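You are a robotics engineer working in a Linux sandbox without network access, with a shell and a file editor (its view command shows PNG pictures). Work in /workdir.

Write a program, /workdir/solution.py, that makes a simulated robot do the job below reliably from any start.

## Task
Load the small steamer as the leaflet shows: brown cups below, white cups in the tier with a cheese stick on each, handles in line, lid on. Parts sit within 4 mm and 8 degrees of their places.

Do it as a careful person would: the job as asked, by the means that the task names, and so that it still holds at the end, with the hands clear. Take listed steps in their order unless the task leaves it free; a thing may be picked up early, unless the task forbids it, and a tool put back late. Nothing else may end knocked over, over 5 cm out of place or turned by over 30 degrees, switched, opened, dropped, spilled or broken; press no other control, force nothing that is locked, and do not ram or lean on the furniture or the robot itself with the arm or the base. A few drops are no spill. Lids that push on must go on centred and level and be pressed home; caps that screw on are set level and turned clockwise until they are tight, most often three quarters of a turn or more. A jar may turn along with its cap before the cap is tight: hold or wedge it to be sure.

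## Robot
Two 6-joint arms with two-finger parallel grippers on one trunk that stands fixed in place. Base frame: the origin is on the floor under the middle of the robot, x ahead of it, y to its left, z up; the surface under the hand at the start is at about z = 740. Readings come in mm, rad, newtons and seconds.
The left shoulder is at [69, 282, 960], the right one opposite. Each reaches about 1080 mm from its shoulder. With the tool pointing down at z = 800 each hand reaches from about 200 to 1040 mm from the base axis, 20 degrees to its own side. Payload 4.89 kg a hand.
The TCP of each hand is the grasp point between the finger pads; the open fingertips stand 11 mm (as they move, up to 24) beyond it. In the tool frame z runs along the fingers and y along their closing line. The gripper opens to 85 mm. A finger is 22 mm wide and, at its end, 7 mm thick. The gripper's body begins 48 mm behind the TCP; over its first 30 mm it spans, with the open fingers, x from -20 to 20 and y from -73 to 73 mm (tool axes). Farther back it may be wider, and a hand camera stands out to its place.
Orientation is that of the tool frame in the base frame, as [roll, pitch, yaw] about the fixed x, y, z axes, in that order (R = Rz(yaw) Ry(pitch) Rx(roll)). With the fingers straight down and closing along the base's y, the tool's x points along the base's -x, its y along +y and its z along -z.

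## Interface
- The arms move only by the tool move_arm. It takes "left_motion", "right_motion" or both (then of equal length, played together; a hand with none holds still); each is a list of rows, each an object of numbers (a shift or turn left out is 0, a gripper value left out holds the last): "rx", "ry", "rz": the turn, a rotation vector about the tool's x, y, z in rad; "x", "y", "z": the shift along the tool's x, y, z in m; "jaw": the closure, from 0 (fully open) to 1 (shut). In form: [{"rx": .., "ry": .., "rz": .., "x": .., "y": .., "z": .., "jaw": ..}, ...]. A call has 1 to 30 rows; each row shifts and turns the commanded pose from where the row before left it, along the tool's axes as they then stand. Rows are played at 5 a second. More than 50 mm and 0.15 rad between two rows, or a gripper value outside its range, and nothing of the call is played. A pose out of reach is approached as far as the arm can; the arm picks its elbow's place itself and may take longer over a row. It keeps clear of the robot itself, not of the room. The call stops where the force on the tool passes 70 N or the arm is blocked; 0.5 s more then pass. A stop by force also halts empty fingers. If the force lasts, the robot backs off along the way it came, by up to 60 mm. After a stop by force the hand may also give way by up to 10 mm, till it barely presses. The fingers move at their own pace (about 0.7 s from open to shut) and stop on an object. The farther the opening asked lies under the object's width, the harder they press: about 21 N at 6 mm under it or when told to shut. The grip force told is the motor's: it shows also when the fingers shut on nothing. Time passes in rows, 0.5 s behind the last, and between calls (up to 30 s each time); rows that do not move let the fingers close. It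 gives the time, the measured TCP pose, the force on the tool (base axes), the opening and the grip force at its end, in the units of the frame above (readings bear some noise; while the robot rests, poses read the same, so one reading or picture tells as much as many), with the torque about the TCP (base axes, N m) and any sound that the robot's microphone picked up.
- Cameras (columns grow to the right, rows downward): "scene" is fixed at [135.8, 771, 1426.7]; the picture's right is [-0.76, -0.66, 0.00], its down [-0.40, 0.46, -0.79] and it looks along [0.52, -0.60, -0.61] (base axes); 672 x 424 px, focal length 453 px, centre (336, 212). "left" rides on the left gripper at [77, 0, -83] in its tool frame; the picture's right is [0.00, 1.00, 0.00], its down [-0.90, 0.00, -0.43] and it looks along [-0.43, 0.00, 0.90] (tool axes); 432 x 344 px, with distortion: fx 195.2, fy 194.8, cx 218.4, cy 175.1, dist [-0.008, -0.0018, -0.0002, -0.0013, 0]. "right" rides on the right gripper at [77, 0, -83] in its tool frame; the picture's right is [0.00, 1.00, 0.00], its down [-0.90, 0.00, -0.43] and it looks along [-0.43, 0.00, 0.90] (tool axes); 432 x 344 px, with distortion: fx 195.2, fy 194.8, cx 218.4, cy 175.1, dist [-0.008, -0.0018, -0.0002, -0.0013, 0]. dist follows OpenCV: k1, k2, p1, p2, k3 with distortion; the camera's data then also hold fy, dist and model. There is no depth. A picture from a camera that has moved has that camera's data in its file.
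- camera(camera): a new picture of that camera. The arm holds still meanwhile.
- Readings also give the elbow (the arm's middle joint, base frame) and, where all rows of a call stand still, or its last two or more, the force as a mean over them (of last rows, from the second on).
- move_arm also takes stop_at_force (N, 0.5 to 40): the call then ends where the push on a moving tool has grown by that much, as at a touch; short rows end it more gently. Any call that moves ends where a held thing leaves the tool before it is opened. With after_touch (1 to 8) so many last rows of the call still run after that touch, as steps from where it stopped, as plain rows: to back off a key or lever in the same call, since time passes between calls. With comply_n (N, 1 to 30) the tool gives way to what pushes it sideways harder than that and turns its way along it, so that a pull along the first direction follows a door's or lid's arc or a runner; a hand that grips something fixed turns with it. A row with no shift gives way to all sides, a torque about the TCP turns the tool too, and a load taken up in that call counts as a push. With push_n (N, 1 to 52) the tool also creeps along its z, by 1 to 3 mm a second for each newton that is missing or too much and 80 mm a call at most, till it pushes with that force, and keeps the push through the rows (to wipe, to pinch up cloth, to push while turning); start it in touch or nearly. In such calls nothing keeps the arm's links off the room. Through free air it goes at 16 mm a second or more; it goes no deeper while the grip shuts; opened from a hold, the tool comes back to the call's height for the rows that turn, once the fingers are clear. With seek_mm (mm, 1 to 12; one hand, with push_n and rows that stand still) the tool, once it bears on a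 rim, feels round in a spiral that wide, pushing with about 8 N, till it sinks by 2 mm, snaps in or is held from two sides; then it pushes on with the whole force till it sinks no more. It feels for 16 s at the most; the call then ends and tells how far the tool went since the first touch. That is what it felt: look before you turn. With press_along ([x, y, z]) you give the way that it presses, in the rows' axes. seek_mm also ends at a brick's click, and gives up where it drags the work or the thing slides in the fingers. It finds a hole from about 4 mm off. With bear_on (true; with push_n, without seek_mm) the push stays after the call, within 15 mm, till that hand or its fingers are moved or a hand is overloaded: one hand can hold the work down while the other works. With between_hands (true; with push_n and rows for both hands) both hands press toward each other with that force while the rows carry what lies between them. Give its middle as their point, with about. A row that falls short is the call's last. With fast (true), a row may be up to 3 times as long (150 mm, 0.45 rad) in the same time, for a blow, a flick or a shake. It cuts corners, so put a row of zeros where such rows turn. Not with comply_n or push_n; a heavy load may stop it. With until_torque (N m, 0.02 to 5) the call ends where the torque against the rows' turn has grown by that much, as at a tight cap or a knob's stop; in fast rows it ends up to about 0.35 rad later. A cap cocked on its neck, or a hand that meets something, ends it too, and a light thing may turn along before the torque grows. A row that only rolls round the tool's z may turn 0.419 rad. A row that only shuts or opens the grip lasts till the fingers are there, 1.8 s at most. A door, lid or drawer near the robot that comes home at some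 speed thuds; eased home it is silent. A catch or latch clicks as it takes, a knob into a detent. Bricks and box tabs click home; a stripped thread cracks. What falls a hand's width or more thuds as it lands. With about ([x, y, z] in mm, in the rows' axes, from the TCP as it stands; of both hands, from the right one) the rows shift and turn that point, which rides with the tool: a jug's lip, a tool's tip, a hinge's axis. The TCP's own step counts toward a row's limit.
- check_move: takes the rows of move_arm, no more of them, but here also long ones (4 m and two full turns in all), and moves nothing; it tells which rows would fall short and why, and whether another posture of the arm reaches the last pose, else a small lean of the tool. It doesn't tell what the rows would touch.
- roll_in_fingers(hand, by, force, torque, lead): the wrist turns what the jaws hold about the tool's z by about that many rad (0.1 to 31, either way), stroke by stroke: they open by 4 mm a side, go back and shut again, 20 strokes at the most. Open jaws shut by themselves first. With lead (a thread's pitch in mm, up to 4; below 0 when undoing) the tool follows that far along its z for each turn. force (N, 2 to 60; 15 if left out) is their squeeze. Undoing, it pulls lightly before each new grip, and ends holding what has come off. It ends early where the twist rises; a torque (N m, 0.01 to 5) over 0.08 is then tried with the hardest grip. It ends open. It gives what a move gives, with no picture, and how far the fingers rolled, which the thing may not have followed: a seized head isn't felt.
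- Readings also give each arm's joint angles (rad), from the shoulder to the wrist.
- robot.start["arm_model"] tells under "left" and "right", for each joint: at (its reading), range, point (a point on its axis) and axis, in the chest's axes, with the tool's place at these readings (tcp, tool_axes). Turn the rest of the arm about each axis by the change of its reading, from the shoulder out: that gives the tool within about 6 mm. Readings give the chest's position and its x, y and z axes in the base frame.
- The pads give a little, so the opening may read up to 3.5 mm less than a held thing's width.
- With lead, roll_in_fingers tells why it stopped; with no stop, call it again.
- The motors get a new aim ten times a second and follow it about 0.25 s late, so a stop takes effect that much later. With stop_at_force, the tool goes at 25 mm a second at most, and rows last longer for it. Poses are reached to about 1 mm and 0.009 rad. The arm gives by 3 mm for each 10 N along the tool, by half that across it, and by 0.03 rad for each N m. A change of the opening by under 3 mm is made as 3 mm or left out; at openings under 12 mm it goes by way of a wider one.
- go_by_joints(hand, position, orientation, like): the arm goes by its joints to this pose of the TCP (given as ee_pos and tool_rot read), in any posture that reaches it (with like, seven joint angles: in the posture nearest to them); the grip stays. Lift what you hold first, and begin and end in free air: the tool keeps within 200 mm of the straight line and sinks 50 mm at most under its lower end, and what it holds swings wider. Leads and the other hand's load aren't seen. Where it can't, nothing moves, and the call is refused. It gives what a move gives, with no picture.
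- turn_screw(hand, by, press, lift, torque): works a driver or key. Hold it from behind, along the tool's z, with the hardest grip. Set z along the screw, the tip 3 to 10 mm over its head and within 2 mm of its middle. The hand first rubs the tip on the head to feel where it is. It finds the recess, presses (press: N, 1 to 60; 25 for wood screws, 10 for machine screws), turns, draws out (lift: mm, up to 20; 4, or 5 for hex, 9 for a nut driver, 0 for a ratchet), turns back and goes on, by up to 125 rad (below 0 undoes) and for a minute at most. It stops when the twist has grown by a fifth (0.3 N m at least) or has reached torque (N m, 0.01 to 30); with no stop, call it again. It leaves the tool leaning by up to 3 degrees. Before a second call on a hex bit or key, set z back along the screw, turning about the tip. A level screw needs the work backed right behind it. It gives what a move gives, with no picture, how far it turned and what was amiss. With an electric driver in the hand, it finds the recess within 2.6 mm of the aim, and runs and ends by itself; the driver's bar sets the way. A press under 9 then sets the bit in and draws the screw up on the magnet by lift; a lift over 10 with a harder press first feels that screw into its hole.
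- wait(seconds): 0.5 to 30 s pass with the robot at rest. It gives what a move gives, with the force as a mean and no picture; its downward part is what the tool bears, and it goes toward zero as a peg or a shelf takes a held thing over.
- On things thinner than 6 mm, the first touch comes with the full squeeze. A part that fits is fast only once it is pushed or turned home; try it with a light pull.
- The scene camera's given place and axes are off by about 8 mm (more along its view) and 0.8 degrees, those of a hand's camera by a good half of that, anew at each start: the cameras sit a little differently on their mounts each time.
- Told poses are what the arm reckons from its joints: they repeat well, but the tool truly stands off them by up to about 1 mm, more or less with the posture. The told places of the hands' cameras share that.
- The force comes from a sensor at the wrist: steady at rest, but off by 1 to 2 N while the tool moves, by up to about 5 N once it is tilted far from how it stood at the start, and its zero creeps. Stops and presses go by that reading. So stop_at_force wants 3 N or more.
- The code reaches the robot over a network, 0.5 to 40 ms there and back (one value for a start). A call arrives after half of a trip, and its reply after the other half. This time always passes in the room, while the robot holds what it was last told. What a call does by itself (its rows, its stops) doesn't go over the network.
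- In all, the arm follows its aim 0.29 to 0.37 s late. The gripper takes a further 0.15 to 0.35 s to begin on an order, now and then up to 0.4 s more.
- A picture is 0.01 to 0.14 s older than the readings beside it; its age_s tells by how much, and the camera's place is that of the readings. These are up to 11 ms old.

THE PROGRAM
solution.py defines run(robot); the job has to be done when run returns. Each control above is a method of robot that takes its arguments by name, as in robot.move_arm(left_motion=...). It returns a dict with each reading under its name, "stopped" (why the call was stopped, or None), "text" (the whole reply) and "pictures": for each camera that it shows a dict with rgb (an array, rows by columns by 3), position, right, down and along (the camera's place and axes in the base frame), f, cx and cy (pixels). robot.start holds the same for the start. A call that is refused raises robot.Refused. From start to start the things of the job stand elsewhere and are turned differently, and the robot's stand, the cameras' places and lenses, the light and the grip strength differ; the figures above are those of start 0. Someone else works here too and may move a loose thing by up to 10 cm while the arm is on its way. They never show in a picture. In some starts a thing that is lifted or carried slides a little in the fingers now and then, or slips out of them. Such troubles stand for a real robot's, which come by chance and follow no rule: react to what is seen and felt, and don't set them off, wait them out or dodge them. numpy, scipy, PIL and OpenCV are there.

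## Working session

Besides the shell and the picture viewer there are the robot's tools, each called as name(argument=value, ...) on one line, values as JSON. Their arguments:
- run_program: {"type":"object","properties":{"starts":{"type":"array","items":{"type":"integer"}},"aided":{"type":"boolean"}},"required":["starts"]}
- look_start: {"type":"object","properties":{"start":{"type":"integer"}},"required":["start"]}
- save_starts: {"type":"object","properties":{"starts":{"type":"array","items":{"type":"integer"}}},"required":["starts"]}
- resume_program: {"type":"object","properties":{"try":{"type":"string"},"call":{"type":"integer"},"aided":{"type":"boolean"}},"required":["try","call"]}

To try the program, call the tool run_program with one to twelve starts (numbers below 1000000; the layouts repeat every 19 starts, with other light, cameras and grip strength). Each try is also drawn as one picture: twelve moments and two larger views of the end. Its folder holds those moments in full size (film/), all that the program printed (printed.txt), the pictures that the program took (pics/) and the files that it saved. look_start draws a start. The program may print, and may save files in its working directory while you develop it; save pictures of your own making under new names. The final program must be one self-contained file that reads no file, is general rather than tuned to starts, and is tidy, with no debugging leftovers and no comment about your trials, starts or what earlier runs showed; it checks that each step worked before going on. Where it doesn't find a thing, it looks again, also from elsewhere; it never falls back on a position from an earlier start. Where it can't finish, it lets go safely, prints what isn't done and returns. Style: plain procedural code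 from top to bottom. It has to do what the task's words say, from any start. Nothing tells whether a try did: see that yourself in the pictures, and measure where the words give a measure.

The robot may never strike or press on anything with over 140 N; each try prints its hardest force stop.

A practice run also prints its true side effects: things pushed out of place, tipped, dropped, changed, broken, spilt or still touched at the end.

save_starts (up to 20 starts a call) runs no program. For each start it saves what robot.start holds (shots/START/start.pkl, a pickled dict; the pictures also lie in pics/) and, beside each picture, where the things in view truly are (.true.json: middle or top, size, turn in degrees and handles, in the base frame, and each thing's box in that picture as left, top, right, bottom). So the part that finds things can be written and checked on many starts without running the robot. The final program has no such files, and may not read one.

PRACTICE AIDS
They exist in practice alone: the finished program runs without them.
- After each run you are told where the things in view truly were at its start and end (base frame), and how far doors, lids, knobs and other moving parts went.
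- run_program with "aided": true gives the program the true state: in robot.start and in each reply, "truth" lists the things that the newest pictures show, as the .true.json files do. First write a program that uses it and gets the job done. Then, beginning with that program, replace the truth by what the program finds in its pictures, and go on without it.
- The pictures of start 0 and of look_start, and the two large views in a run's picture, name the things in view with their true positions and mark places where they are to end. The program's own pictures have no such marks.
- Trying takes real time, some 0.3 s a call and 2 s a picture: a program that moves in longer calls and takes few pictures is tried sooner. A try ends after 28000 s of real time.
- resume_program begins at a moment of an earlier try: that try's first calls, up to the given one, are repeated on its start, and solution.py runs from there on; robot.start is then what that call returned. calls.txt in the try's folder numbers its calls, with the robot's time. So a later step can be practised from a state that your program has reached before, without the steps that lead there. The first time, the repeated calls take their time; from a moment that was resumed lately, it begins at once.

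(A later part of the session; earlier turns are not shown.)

```bash
cd /workdir; ls; wc -l src/*; cat src/a_head.py src/b_cam.py
```

```text
build.sh
dev
o1
o2
pics
runs
shots
solution.py
src
src_v0
start0
t1.py
t10.py
t11.py
t12.py
t13.py
t14.py
t15.py
t16.py
t17.py
t18.py
t19.py
t2.py
t20.py
t21.py
t22.py
t23.py
t24.py
t25.py
t26.py
t27.py
t28.py
t29.py
t3.py
t30.py
t4.py
t5.py
t6.py
t7.py
t8.py
t9.py
t_cams.py
tr.sh
tt.sh
v.png
v1.png
v_a.png
v_all0.png
v_all1.png
v_all2.png
v_all3.png
v_leaf.png
v_scene.png
  330 src/a_head.py
  233 src/b_cam.py
  338 src/c_see.py
  104 src/d_plan.py
  195 src/e_track.py
  308 src/f_job.py
 1508 total
"""Load the small steamer in the leaflet's order.

Six brown cups go into the rings of the pot, the tier goes on with its handles in line, six white cups go into
its rings, a cheese stick is laid on each of them along the circle of cups, and the lid goes on.

Lengths are in mm and angles in degrees. A thing is a dict of its kind, its origin p and its axes R. The origin
is the middle of its foot, or for the pot and the tier the middle of the perforated plate.
"""
from types import SimpleNamespace

import cv2
import numpy as np
from scipy.optimize import least_squares
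from scipy.spatial.transform import Rotation

HANDS = ("left", "right")
X, Y, Z = np.eye(3)

# The robot.
ARM_REACH = 808.0
ARM_OFFSET = {"left": -134.0, "right": 134.0}
WRIST_LINK, WRIST_TO_TCP = 100.0, 242.0
ROLL_LIMIT = 171.0
FULL_OPENING = 85.0

# The things.
BIG, CUPS = ("pot", "tier", "lid"), ("brown cup", "white cup")
SMALL = (*CUPS, "stick")
TABLE_Z = 740.0
BOARD_HALF, BOARD_THICKNESS = np.array([198.5, 460.0]), 12.0
LEAFLET_HEIGHT = 290.0
PLATE_HEIGHT = {"pot": 69.6, "tier": 3.6}
RIM_OVER_PLATE = {"pot": 55.4, "tier": 62.4}
TIER_OVER_POT = 49.0
RIM_RADIUS, HANDLE_RADIUS, SEAT_RADIUS = 110.5, 142.0, 60.0
CUP_HEIGHT, CUP_RIM, CUP_MOUTH, CUP_FOOT, BATTER_HEIGHT = 30.0, 24.3, 22.1, 18.5, 25.0
CUP_LYING_TILT = 81.0
STICK_SIZE, STICK_BEVEL = np.array([13.0, 24.0, 11.0]), 0.35
LID_RADIUS, LID_SKIRT, LID_HEIGHT = 111.0, 10.0, 109.0
LID_CIRCLES = ((LID_RADIUS, 11.5), (80.5, 51.5), (53.0, 69.5))
KNOB_RADIUS, KNOB_MIDDLE = 16.5, 101.0
GRIP_HEIGHT = {"stick": STICK_SIZE[2] / 2, "lid": KNOB_MIDDLE}

# How high the hand waits over a thing, and the room between it and each open finger: ample, and least.
HOVER = {"brown cup": 80.0, "white cup": 85.0, "stick": 60.0, "tier": 45.0, "lid": 35.0}
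PLAY = {"brown cup": (9, 3), "white cup": (9, 3), "stick": (7, 3), "tier": (11, 8), "lid": (14, 10)}

# How far a held thing may be shifted along and turned about the tool's axes: as it is gripped, and after a slide.
STEADY = (0.6, 0.4, 0.6, 0.7, 0.7, 0)
SLIDE = {"brown cup": (2, 0.5, 2.5, 5, 5, 0), "white cup": (2, 0.5, 2.5, 5, 5, 0),
         "stick": (2, 0.5, 2, 1, 3, 1), "lid": (2, 0.5, 2, 3, 4, 0)}

state = SimpleNamespace()


class Trouble(Exception):
    """A step did not work out."""


# ---------------------------------------------------------------- geometry

def turn(axis, degrees):
    """Rotation matrix, or a stack of them, about a unit axis."""
    return Rotation.from_rotvec(np.multiply.outer(np.radians(degrees), axis)).as_matrix()


def circle(radius, degrees, z=0.0):
    a = np.radians(degrees)
    return np.stack(np.broadcast_arrays(radius * np.cos(a), radius * np.sin(a), z), -1)


def heading(v):
    return np.degrees(np.arctan2(v[..., 1], v[..., 0]))


def wrap(degrees, period=360.0):
    return (degrees + period / 2) % period - period / 2


def length(v):
    return np.linalg.norm(v, axis=-1)


def gap(a, b):
    """Distance as seen from above."""
    return length(np.asarray(a)[..., :2] - np.asarray(b)[..., :2])


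def swing(a, b):
    """Rotation vector that takes the unit vector a to b by the shortest way."""
    axis = np.cross(a, b)
    return axis * np.arctan2(length(axis), a @ b) / max(length(axis), 1e-9)


def placed(points, p, R):
    """Points of a body at one pose, or at a stack of poses."""
    return np.asarray(p)[..., None, :] + points @ np.swapaxes(R, -1, -2)


def thing(kind, p, R):
    return {"kind": kind, "p": np.array(p, float), "R": np.array(R, float)}


def known(*kinds):
    return [item for item in state.things if item["kind"] in kinds]


def yaw_of(item):
    return heading(item["R"][:, 0])


def tilt_of(item):
    return np.degrees(np.arccos(np.clip(item["R"][2, 2], -1, 1)))


def pointing_down(yaw, tilt):
    """Tool axes with a level closing line; a positive tilt lowers the camera."""
    return turn(Z, yaw) @ turn(Y, -np.asarray(tilt)) @ np.diag([-1.0, 1.0, -1.0])


def board_distance(points):
    """Distance outside the board's outline as seen from above; negative within it."""
    local = (np.asarray(points) - state.board["p"]) @ state.board["R"]
    return (abs(local[..., :2]) - BOARD_HALF).max(-1)


def leaflet_distance(points):
    """Distance in front of the plane in which the leaflet leans behind the board."""
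    local = (np.asarray(points) - state.board["p"]) @ state.board["R"]
    return BOARD_HALF[0] + 30 + 0.25 * local[..., 2] - local[..., 0]


# ---------------------------------------------------------------- reach and clearance

def arm_posture(hand, p, R):
    """How far the arm is stretched, its wrist roll and where its wrist joints are, for tool poses."""
    wrist = p - WRIST_TO_TCP * R[..., 2]
    out = wrist - state.shoulder[hand]
    plane = heading(out) - np.degrees(np.arcsin(np.clip(ARM_OFFSET[hand] / length(out[..., :2]), -1, 1)))
    across = circle(1.0, plane + 90)
    link = np.cross(R[..., 2], across)
    link /= length(link)[..., None]
    inner = wrist - WRIST_LINK * link
    forearm_end = inner - ARM_OFFSET[hand] * across
    roll = np.degrees(np.arctan2((link * R[..., 1]).sum(-1), -(link * R[..., 0]).sum(-1)))
    return length(forearm_end - state.shoulder[hand]), roll, np.stack([inner, forearm_end], -2)


def reachable(hand, p, R, spare=0.0):
    stretch, roll, _ = arm_posture(hand, p, R)
    return (stretch < ARM_REACH - spare) & (stretch > 220) & (abs(roll) < ROLL_LIMIT - spare / 2)


def fingertip(opening):
    """How far the fingertips stand beyond the TCP; the fingers' links carry them forward as they close."""
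    return 11 + 0.92 * (np.sqrt(57.15 ** 2 - (opening / 2 - 4.9) ** 2) - 43)


def hand_balls(opening):
    """The hand as balls (x, y, z, radius) in the tool frame."""
    tip, half = fingertip(opening), opening / 2
    bend = np.arccos((half - 4.9) / 57.15) - 0.853
    knuckle = np.array([30.6 + 31.8 * np.cos(bend - 0.13), -83.4 + 31.8 * np.sin(bend - 0.13)])
    joint = np.array([half + 25, tip - 51])
    finger = [(x, half + 6, tip - 1, 1) for x in (-10, -5, 0, 5, 10)]
    for back in range(7, 38, 6):
        finger += [(x, half + out, tip - back, 1) for x, out in ((-10, 6), (-6, 13), (0, 13), (6, 13), (10, 6))]
    for a, b, x, radius in (((half + 8, tip - 45), joint, 7.5, 7.5), (joint, knuckle, 7.5, 7.5),
                            ((half + 8, tip - 45), (13, -77), 12.5, 6)):
        finger += [(side * x, y, z, radius) for y, z in np.linspace(a, b, 5) for side in (-1, 1)]
    body = [(0, 0, -98, 38), (0, 0, -130, 40), (0, 0, -165, 42), (0, 0, -205, 50), (0, 0, -242, 60),
            (82, 0, -94, 22), (58, 0, -112, 12), (-46, 0, -103, 25)]
    return np.vstack([finger, np.array(finger) * [1, -1, 1, 1], body])


def outline(item):
    """A thing as upright rings (x, y, radius, half width, top); a ring of radius 0 is a solid post."""
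    kind, p, R = item["kind"], item["p"], item["R"]
    x, y, z = p
    if kind in RIM_OVER_PLATE:
        top = z + RIM_OVER_PLATE[kind]
        handles = [(side * r, t, 0) for side in (-1, 1) for r in (122, HANDLE_RADIUS) for t in (-26, -9, 9, 26)]
        return ([(x, y, RIM_RADIUS - 1.8, 1.8, top), (x, y, 0, RIM_RADIUS, z + 3)]
                + [(*h[:2], 0, 10, top - 4) for h in placed(np.array(handles), p, R)])
    if kind == "lid":
        steps = ((LID_RADIUS, 30), (100, 48), (82, 64), (58, 77), (30, 81), (KNOB_RADIUS, LID_HEIGHT))
        return [(x, y, 0, radius, z + top) for radius, top in steps]
    if kind == "stick":
        return [(*q[:2], 0, 8, q[2] + 6) for q in placed(np.array([[0, -6, 5.5], [0, 6, 5.5]]), p, R)]
    middle = p + R[:, 2] * CUP_HEIGHT / 2
    lean = np.sin(np.radians(tilt_of(item)))
    return [(*middle[:2], 0, CUP_RIM + 4 * lean, middle[2] + CUP_HEIGHT / 2 + 12 * lean)]


def obstacles(without=()):
    rings = [(0, 0, 0, 1e5, state.table)]
    for item in state.things:
        if not any(item is other for other in without):
            rings += outline(item)
    return np.array(rings, float)


def balls_at(hand, p, R, balls):
    """Middles and radii of the hand's balls and of the wrist joints at a stack of tool poses."""
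    centres = np.concatenate([placed(balls[:, :3], p, R), arm_posture(hand, p, R)[2]], -2)
    return centres, np.append(balls[:, 3], [62, 62])


def beside(centres, rings):
    """Distance of each point from each ring as seen from above."""
    away = np.hypot(centres[..., 0, None] - rings[:, 0], centres[..., 1, None] - rings[:, 1])
    return abs(away - rings[:, 2]) - rings[:, 3]


def clearance(hand, p, R, opening, rings):
    """Room from the hand to each ring, the board and the leaflet, at a stack of tool poses and on the way down."""
    centres, radii = balls_at(hand, p, R, hand_balls(opening))
    side = np.concatenate([beside(centres, rings), np.stack([board_distance(centres), leaflet_distance(centres)], -1)], -1)
    over = centres[..., 2, None] - np.append(rings[:, 4], [state.board["p"][2], state.table + LEAFLET_HEIGHT])
    room = np.where((side > 0) & (over > 0), np.hypot(side, over), np.maximum(side, over))
    return (room - radii[:, None]).min(-2)


# ---------------------------------------------------------------- moving

def tool_pose(hand):
    axes = Rotation.from_euler("xyz", state.reading[hand + "_tool_rot"]).as_matrix()
    return np.array(state.reading[hand + "_ee_pos"], float), axes


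def opening_of(hand):
    return state.reading[hand + "_opening"]


def move_through(hand, poses, step=45.0, opening=None, **options):
    """Move along straight lines through the poses. Returns why the robot stopped early, or None."""
    p, R = tool_pose(hand)
    rows = []
    for to_p, to_R in poses:
        twist = Rotation.from_matrix(R.T @ to_R).as_rotvec()
        count = int(max(length(to_p - p) / step, length(twist) / 0.145)) + 1
        for _ in range(count):
            shift = R.T @ (to_p - p) / count / 1000
            rows.append(dict(zip(("x", "y", "z", "rx", "ry", "rz"), map(float, [*shift, *twist / count]))))
            R = R @ Rotation.from_rotvec(twist / count).as_matrix()
        p = to_p
    if opening is not None:
        rows[0]["jaw"] = float(np.clip(1 - opening / FULL_OPENING, 0, 1))
    for first in range(0, len(rows), 30):
        state.reading = state.robot.move_arm(**{hand + "_motion": rows[first:first + 30]}, **options)
        if state.reading["stopped"]:
            return state.reading["stopped"]
    return None


def set_opening(hand, opening):
    row = {"jaw": float(np.clip(1 - opening / FULL_OPENING, 0, 1))}
    state.reading = state.robot.move_arm(**{hand + "_motion": [row]})


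def route(hand, start, goal, balls, rings, axis):
    """Poses that lead from start to goal above everything, or None.

    The hand twists about the given axis, which rides with it, so that a load that is upright stays so.
    """
    (p0, R0), (p1, R1) = start, goal
    lean = swing(axis, R1 @ R0.T @ axis)
    rest = Rotation.from_rotvec(lean).inv() * Rotation.from_matrix(R1 @ R0.T)
    short = np.degrees(rest.as_rotvec() @ axis)
    inward = circle(1.0, heading(state.shoulder[hand] - (p0 + p1) / 2))
    floor = state.board["p"][2] + (LID_HEIGHT + 15 if gap(p0, p1) > 60 else 0)
    for bulge in (0, 60, 120, 200):
        for twist in (short, short - np.copysign(360, short)):
            steps = int(max((gap(p0, p1) + 2 * bulge) / 35, (abs(twist) + np.degrees(length(lean))) / 8)) + 2
            s = np.linspace(0, 1, steps)
            R = Rotation.from_rotvec(np.outer(s, lean)).as_matrix() @ turn(axis, s * twist) @ R0
            p = p0 + np.outer(s, p1 - p0) + np.outer(np.sin(np.pi * s) * bulge, inward)
            centres, radii = balls_at(hand, p, R, balls)
            near = beside(centres, rings) < radii[:, None] + 25
            tops = np.maximum(np.where(near, rings[:, 4] + 15, 0).max(-1), floor)
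            needed = p[:, 2] + (tops + radii - centres[..., 2]).max(-1)
            needed = np.max([needed, np.append(needed[1:], 0), np.append(0, needed[:-1])], 0)
            p[:, 2] = np.maximum(p[:, 2], needed)
            roll = arm_posture(hand, p, R)[1]
            if reachable(hand, p, R)[1:].all() and abs(np.diff(roll)).max() < 90:
                return list(zip(p, R))
    return None


def travel(hand, p, R, opening=None, load=None):
    """Go up, across and down to a pose; load is the held thing, in the tool frame."""
    start = tool_pose(hand)
    balls = hand_balls(max(opening_of(hand), opening or 0))
    if load:
        balls = np.vstack([balls, load_balls(load)])
    rings = obstacles()
    rings[:, 3] += rings[:, 2]
    rings[:, 2] = 0
    poses = route(hand, start, (p, R), balls, rings, start[1] @ (load["R"][:, 2] if load else Z))
    if poses is None:
        raise Trouble(f"the {hand} hand has no way to {np.round(p)}")
    step = 36.0 if load else 48.0
    stopped = poses[0][0][2] > start[0][2] + 4 and move_through(hand, poses[:1], step)
    stopped = stopped or move_through(hand, poses[1:], step, opening)
    stopped = stopped or poses[-1][0][2] > p[2] + 1 and move_through(hand, [(p, R)], step)
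    if stopped or length(tool_pose(hand)[0] - p) > 8:
        raise Trouble(f"the {hand} hand did not get to {np.round(p)}: {stopped}")


def load_balls(load):
    radius = {"tier": HANDLE_RADIUS, "lid": LID_RADIUS, "stick": 10.0}.get(load["kind"], CUP_RIM)
    disc = np.vstack([circle(radius * share, np.arange(0, 360, 20)) for share in (0.5, 1)])
    return np.column_stack([placed(disc, load["p"], load["R"]), np.full(len(disc), 4.0)])


def park(hand):
    place = state.shoulder[hand] + [340, -ARM_OFFSET[hand] * 0.6, 110]
    R = pointing_down(-ARM_OFFSET[hand] / 5, 0)
    if length(tool_pose(hand)[0] - place) < 10:
        return
    if state.held and state.held.hand == hand:
        travel(hand, place, tool_pose(hand)[1], load=state.held.load)
    else:
        travel(hand, place, R, FULL_OPENING)


def use(hand):
    """Make room for one hand by parking the other."""
    park(HANDS[1 - HANDS.index(hand)])


# ---------------------------------------------------------------- cameras

def told_mount(hand):
    """Place and axes of a hand's camera in the tool frame, as the robot tells them."""
    picture = state.robot.start["pictures"][hand]
    p, R = tool_pose(hand)
    axes = np.column_stack([picture["right"], picture["down"], picture["along"]])
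    return R.T @ (picture["position"] - p), Rotation.from_matrix(R.T @ axes).as_matrix()


def snap(hand):
    """A picture with the tool's pose; "log" holds the logarithms of its colours."""
    picture = state.robot.camera(camera=hand)["pictures"][hand]
    p, R = tool_pose(hand)
    return {"hand": hand, "p": p, "R": R, "opening": opening_of(hand), "holes": [],
            "log": np.log(cv2.GaussianBlur(picture["rgb"].astype(np.float32), (0, 0), 0.6) + 8),
            "focal": np.array([picture["f"], picture.get("fy", picture["f"])]),
            "centre": np.array([picture["cx"], picture["cy"]]),
            "dist": np.array(picture.get("dist", np.zeros(5)), float)}


def camera_pose(shot):
    p, R = state.mount[shot["hand"]]
    return shot["p"] + shot["R"] @ p, shot["R"] @ R


def project(shot, points):
    eye, axes = camera_pose(shot)
    q = (points - eye) @ axes
    depth = np.maximum(q[..., 2], 0.4 * length(q))
    x, y = q[..., 0] / depth, q[..., 1] / depth
    k1, k2, p1, p2, k3 = shot["dist"]
    r2 = x * x + y * y
    radial = 1 + r2 * (k1 + r2 * (k2 + r2 * k3))
    bent = [x * radial + 2 * p1 * x * y + p2 * (r2 + 2 * x * x), y * radial + p1 * (r2 + 2 * y * y) + 2 * p2 * x * y]
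    return np.stack(bent, -1) * shot["focal"] + shot["centre"]


def on_level(shot, pixels, z):
    """Where the rays through pixels meet the level z."""
    eye, axes = camera_pose(shot)
    flat = (np.reshape(pixels, (-1, 1, 2)) - shot["centre"]) / shot["focal"]
    flat = cv2.undistortPoints(flat, np.eye(3), shot["dist"]).reshape(-1, 2)
    rays = np.column_stack([flat, np.ones(len(flat))]) @ axes.T
    return eye + rays * (z - eye[2]) / np.minimum(rays[:, 2:], -0.05)


def pixel_values(image, pixels, outside=None):
    """Values of an image at a table of pixels; beyond its edge the edge's values, or outside."""
    border = cv2.BORDER_REPLICATE if outside is None else cv2.BORDER_CONSTANT
    return cv2.remap(image, pixels.astype(np.float32), None, cv2.INTER_LINEAR, borderMode=border, borderValue=outside)


def sample(shot, image, points, outside=None):
    return pixel_values(image, project(shot, points), outside)


def plane_grid(p, R, half, step):
    u = np.arange(-half, half + step / 2, step)
    return p + u[None, :, None] * R[:, 0] + u[:, None, None] * R[:, 1]


def unhidden(shot):
    """Mask of the pixels that the hand itself does not cover."""
    mask = np.ones(shot["log"].shape[:2], np.float32)
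    tip, half = fingertip(shot["opening"]), shot["opening"] / 2
    boxes = [((-21, 21), (-40, 40), (-62, -48))]
    for side in (-1, 1):
        boxes.append(((-12, 12), (side * (half - 1), side * (half + 8)), (tip - 40, tip + 1)))
        boxes.append(((-21, 21), (side * (half - 1), side * (half + 33)), (-62, tip - 35)))
        boxes.append(((-21, 21), (side * 10, side * 72), (-70, tip - 55)))
    for box in boxes:
        corners = placed(np.array(np.meshgrid(*box)).reshape(3, -1).T, shot["p"], shot["R"])
        cv2.fillConvexPoly(mask, cv2.convexHull(project(shot, corners).astype(np.int32)), 0)
    return mask


def viewpoints(hand, target, distance):
    """Reachable, free tool poses from which the target shows above the fingers, and how steep each view is."""
    eye, axes = state.mount[hand]
    lean, spin = (a.ravel() for a in np.meshgrid(np.arange(-20.0, 51, 5), np.arange(-165.0, 166, 15)))
    out = heading(target - state.shoulder[hand]) - np.degrees(ARM_OFFSET[hand] / gap(target, state.shoulder[hand]))
    R = pointing_down(out, lean) @ turn(Z, spin)
    sight = (R @ axes @ turn(X, 13.0))[..., 2]
    p = target - distance * sight - R @ eye
    good = reachable(hand, p, R, 8) & (sight[:, 2] < -0.6)
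    p, R, sight = p[good], R[good], sight[good]
    good = clearance(hand, p, R, FULL_OPENING, obstacles()).min(-1) > 20
    return p[good], R[good], np.degrees(np.arccos(-sight[good, 2]))


def look_at(hand, target, distance, unlike=()):
    """Take a picture of a place from nearly straight above, or with the hand turned and tilted unlike in other shots."""
    use(hand)
    p, R, slant = viewpoints(hand, target, distance)
    if len(p) == 0:
        raise Trouble(f"the {hand} hand cannot look at {np.round(target)}")
    cost = slant + 0.06 * abs(arm_posture(hand, p, R)[1] - arm_posture(hand, *tool_pose(hand))[1])
    if unlike:
        differences = [length((R - shot["R"])[..., 0]) + 2.5 * length((R - shot["R"])[..., 2]) for shot in unlike]
        cost = np.maximum(slant - 28, 0) / 5 - np.min(differences, 0)
    best = np.argmin(cost)
    travel(hand, p[best], R[best], FULL_OPENING)
    return snap(hand)


# ---------------------------------------------------------------- the pot and the tier

SIX = np.arange(0.0, 360, 60)
HOLES = np.vstack([np.zeros(3), circle(20, SIX), circle(94, np.arange(0, 360, 20))]
                  + [np.vstack([seat, seat + circle(12.5, SIX)]) for seat in circle(SEAT_RADIUS, SIX)])


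def spot_map(shot, grid, step):
    """How much each point of a grid looks like a hole: a round spot that is darker or redder than the metal."""
    patch = sample(shot, shot["log"], grid)
    spots = 0
    for channel in (-patch[..., 2], patch[..., 0] - patch[..., 2]):
        smooth = cv2.GaussianBlur(channel, (0, 0), 1.9 / step)
        xx, yy, xy = (cv2.Sobel(smooth, -1, *order) / step ** 2 for order in ((2, 0), (0, 2), (1, 1)))
        spots = spots + np.maximum(-(xx + yy) / 2 - np.hypot((xx - yy) / 2, xy), 0)
    return spots * sample(shot, unhidden(shot), grid, 0)


def search_plate(shot, kind, around, half):
    """Best match of the hole pattern on the level of a point, and its score; the yaw holds up to sixths of a turn."""
    step, size = 1.25, 78
    grid = plane_grid(around, np.eye(3), half + size * step, step)
    spots = cv2.GaussianBlur(np.minimum(spot_map(shot, grid, step) / 0.05, 1), (0, 0), 0.8)
    spots -= cv2.GaussianBlur(spots, (0, 0), 5)
    best = (-np.inf, None)
    for yaw in np.arange(0, 60, 2.0):
        cells = np.round(HOLES @ turn(Z, yaw).T / step).astype(int) + size
        pattern = np.zeros((2 * size + 1, 2 * size + 1), np.float32)
        pattern[cells[:, 1], cells[:, 0]] = 1 / len(HOLES)
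        _, score, _, (col, row) = cv2.minMaxLoc(cv2.matchTemplate(spots, pattern, cv2.TM_CCORR))
        if score > best[0]:
            best = (score, thing(kind, grid[row + size, col + size], turn(Z, yaw)))
    return best


def find_holes(shot, plate, within):
    """Numbers and pixels of the holes that show near where the plate's pose puts them."""
    step, half = 0.5, 106
    spots = spot_map(shot, plane_grid(plate["p"], plate["R"], half, step), step)
    reach, offsets = int(within / step), np.arange(-6, 7)
    numbers, found = [], []
    for number, (col, row) in enumerate(np.round((HOLES[:, :2] + half) / step).astype(int)):
        window = spots[row - reach:row + reach + 1, col - reach:col + reach + 1]
        peak = np.array(np.unravel_index(window.argmax(), window.shape)) - reach
        if window.max() > 0.04 and abs(peak).max() < reach:
            row, col = row + peak[0], col + peak[1]
            weight = np.maximum(spots[row - 6:row + 7, col - 6:col + 7] - 0.3 * window.max(), 0)
            middle = np.array([weight.sum(0) @ offsets, weight.sum(1) @ offsets]) / weight.sum() + (col, row)
            numbers.append(number)
            found.append([*(middle * step - half), 0])
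    return np.array(numbers, int), project(shot, placed(np.reshape(found, (-1, 3)), plate["p"], plate["R"]))


def shifted(item, change):
    """A thing moved by (x, y, z) and turned by a rotation vector in degrees; or a stack of such."""
    spin = Rotation.from_rotvec(change[..., 3:], degrees=True).as_matrix()
    return thing(item["kind"], item["p"] + change[..., :3], spin @ item["R"])


def fit_plate(shot, plate, leeway):
    """The plate's pose from its holes, and the numbers of those that agree; leeway holds six spreads."""
    fitted, agreeing = plate, np.array([], int)
    for within in (5.0, 2.5):
        numbers, pixels = find_holes(shot, fitted, within)
        if len(numbers) < 6:
            return plate, numbers[:0]

        def misfit(change):
            moved = shifted(plate, change)
            return np.append(project(shot, placed(HOLES[numbers], moved["p"], moved["R"])) - pixels,
                             0.4 * change / leeway)

        fit = least_squares(misfit, np.zeros(6), loss="soft_l1", f_scale=0.4)
        fitted = shifted(plate, fit.x)
        agreeing = numbers[length(fit.fun[:-6].reshape(-1, 2)) < 0.9]
    return fitted, agreeing


def line_up_with_handles(shots, plate):
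    """Of the three ways to read the hole pattern, the one that has dark handles on its x axis."""
    bars = np.array([(side * HANDLE_RADIUS, t, RIM_OVER_PLATE[plate["kind"]] - 11)
                     for side in (-1, 1) for t in np.linspace(-24, 24, 9)])
    options = turn(Z, SIX[:3]) @ plate["R"]
    darkness = 0
    for shot in shots:
        light = shot["log"].mean(-1)
        on, inside, outside = (placed(bars * [scale, 1, 1], plate["p"], options) for scale in (1, 0.9, 1.1))
        around = np.minimum(sample(shot, light, inside), sample(shot, light, outside))
        seen = np.min([sample(shot, unhidden(shot), points, 0) for points in (on, inside, outside)], 0)
        darkness = darkness + (np.clip(around - sample(shot, light, on), -0.3, 1) * seen).mean(1)
    return thing(plate["kind"], plate["p"], options[np.argmax(darkness)])


def calibrate(hand, pot):
    """Fit the camera's true mount to views of the pot's plate from several sides; returns the pot's pose."""
    told, shots, sightings = state.mount[hand], [], []
    for number, distance in enumerate((260, 220, 250, 210, 270, 220, 250, 230, 240)):
        shot = look_at(hand, pot["p"] + circle(40, 137 * number), distance, shots)
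        shots.append(shot)
        guess = max((search_plate(shot, "pot", pot["p"] + dz * Z, 25) for dz in (-10, -5, 0, 5, 10)),
                    key=lambda match: match[0])[1]
        guess["R"] = turn(Z, yaw_of(pot) + wrap(yaw_of(guess) - yaw_of(pot), 60))
        plate, agreeing = fit_plate(shot, guess, np.array([10, 10, 10, 2, 2, 5]))
        if len(agreeing) >= 30:
            sightings.append((shot, *find_holes(shot, plate, 2.0)))
        if len(sightings) == 6:
            break
    if len(sightings) < 4:
        raise Trouble(f"the {hand} camera does not see the pot's plate well enough")

    def misfit(change):
        state.mount[hand] = (told[0] + change[:3], told[1] @ Rotation.from_rotvec(change[3:6], True).as_matrix())
        moved = shifted(pot, np.array([*change[6:9], 0, 0, change[9]]))
        errors = [project(shot, placed(HOLES[numbers], moved["p"], moved["R"])) - pixels
                  for shot, numbers, pixels in sightings]
        return np.vstack(errors).ravel()

    fit = least_squares(misfit, np.zeros(10), loss="soft_l1", f_scale=0.4)
    rise = state.board["p"][2] + PLATE_HEIGHT["pot"] - pot["p"][2]
    if abs(fit.x[8] - rise) < 3:
        fit = least_squares(lambda change: np.append(misfit(change), 30 * (change[8] - rise)),
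                            np.r_[fit.x[:8], rise, fit.x[9]], loss="soft_l1", f_scale=0.4)
    if np.median(abs(misfit(fit.x))) > 0.5:
        state.mount[hand] = told
        raise Trouble(f"the {hand} camera's views of the pot do not agree")
    return line_up_with_handles(shots, shifted(pot, np.array([*fit.x[6:9], 0, 0, fit.x[9]])))
```

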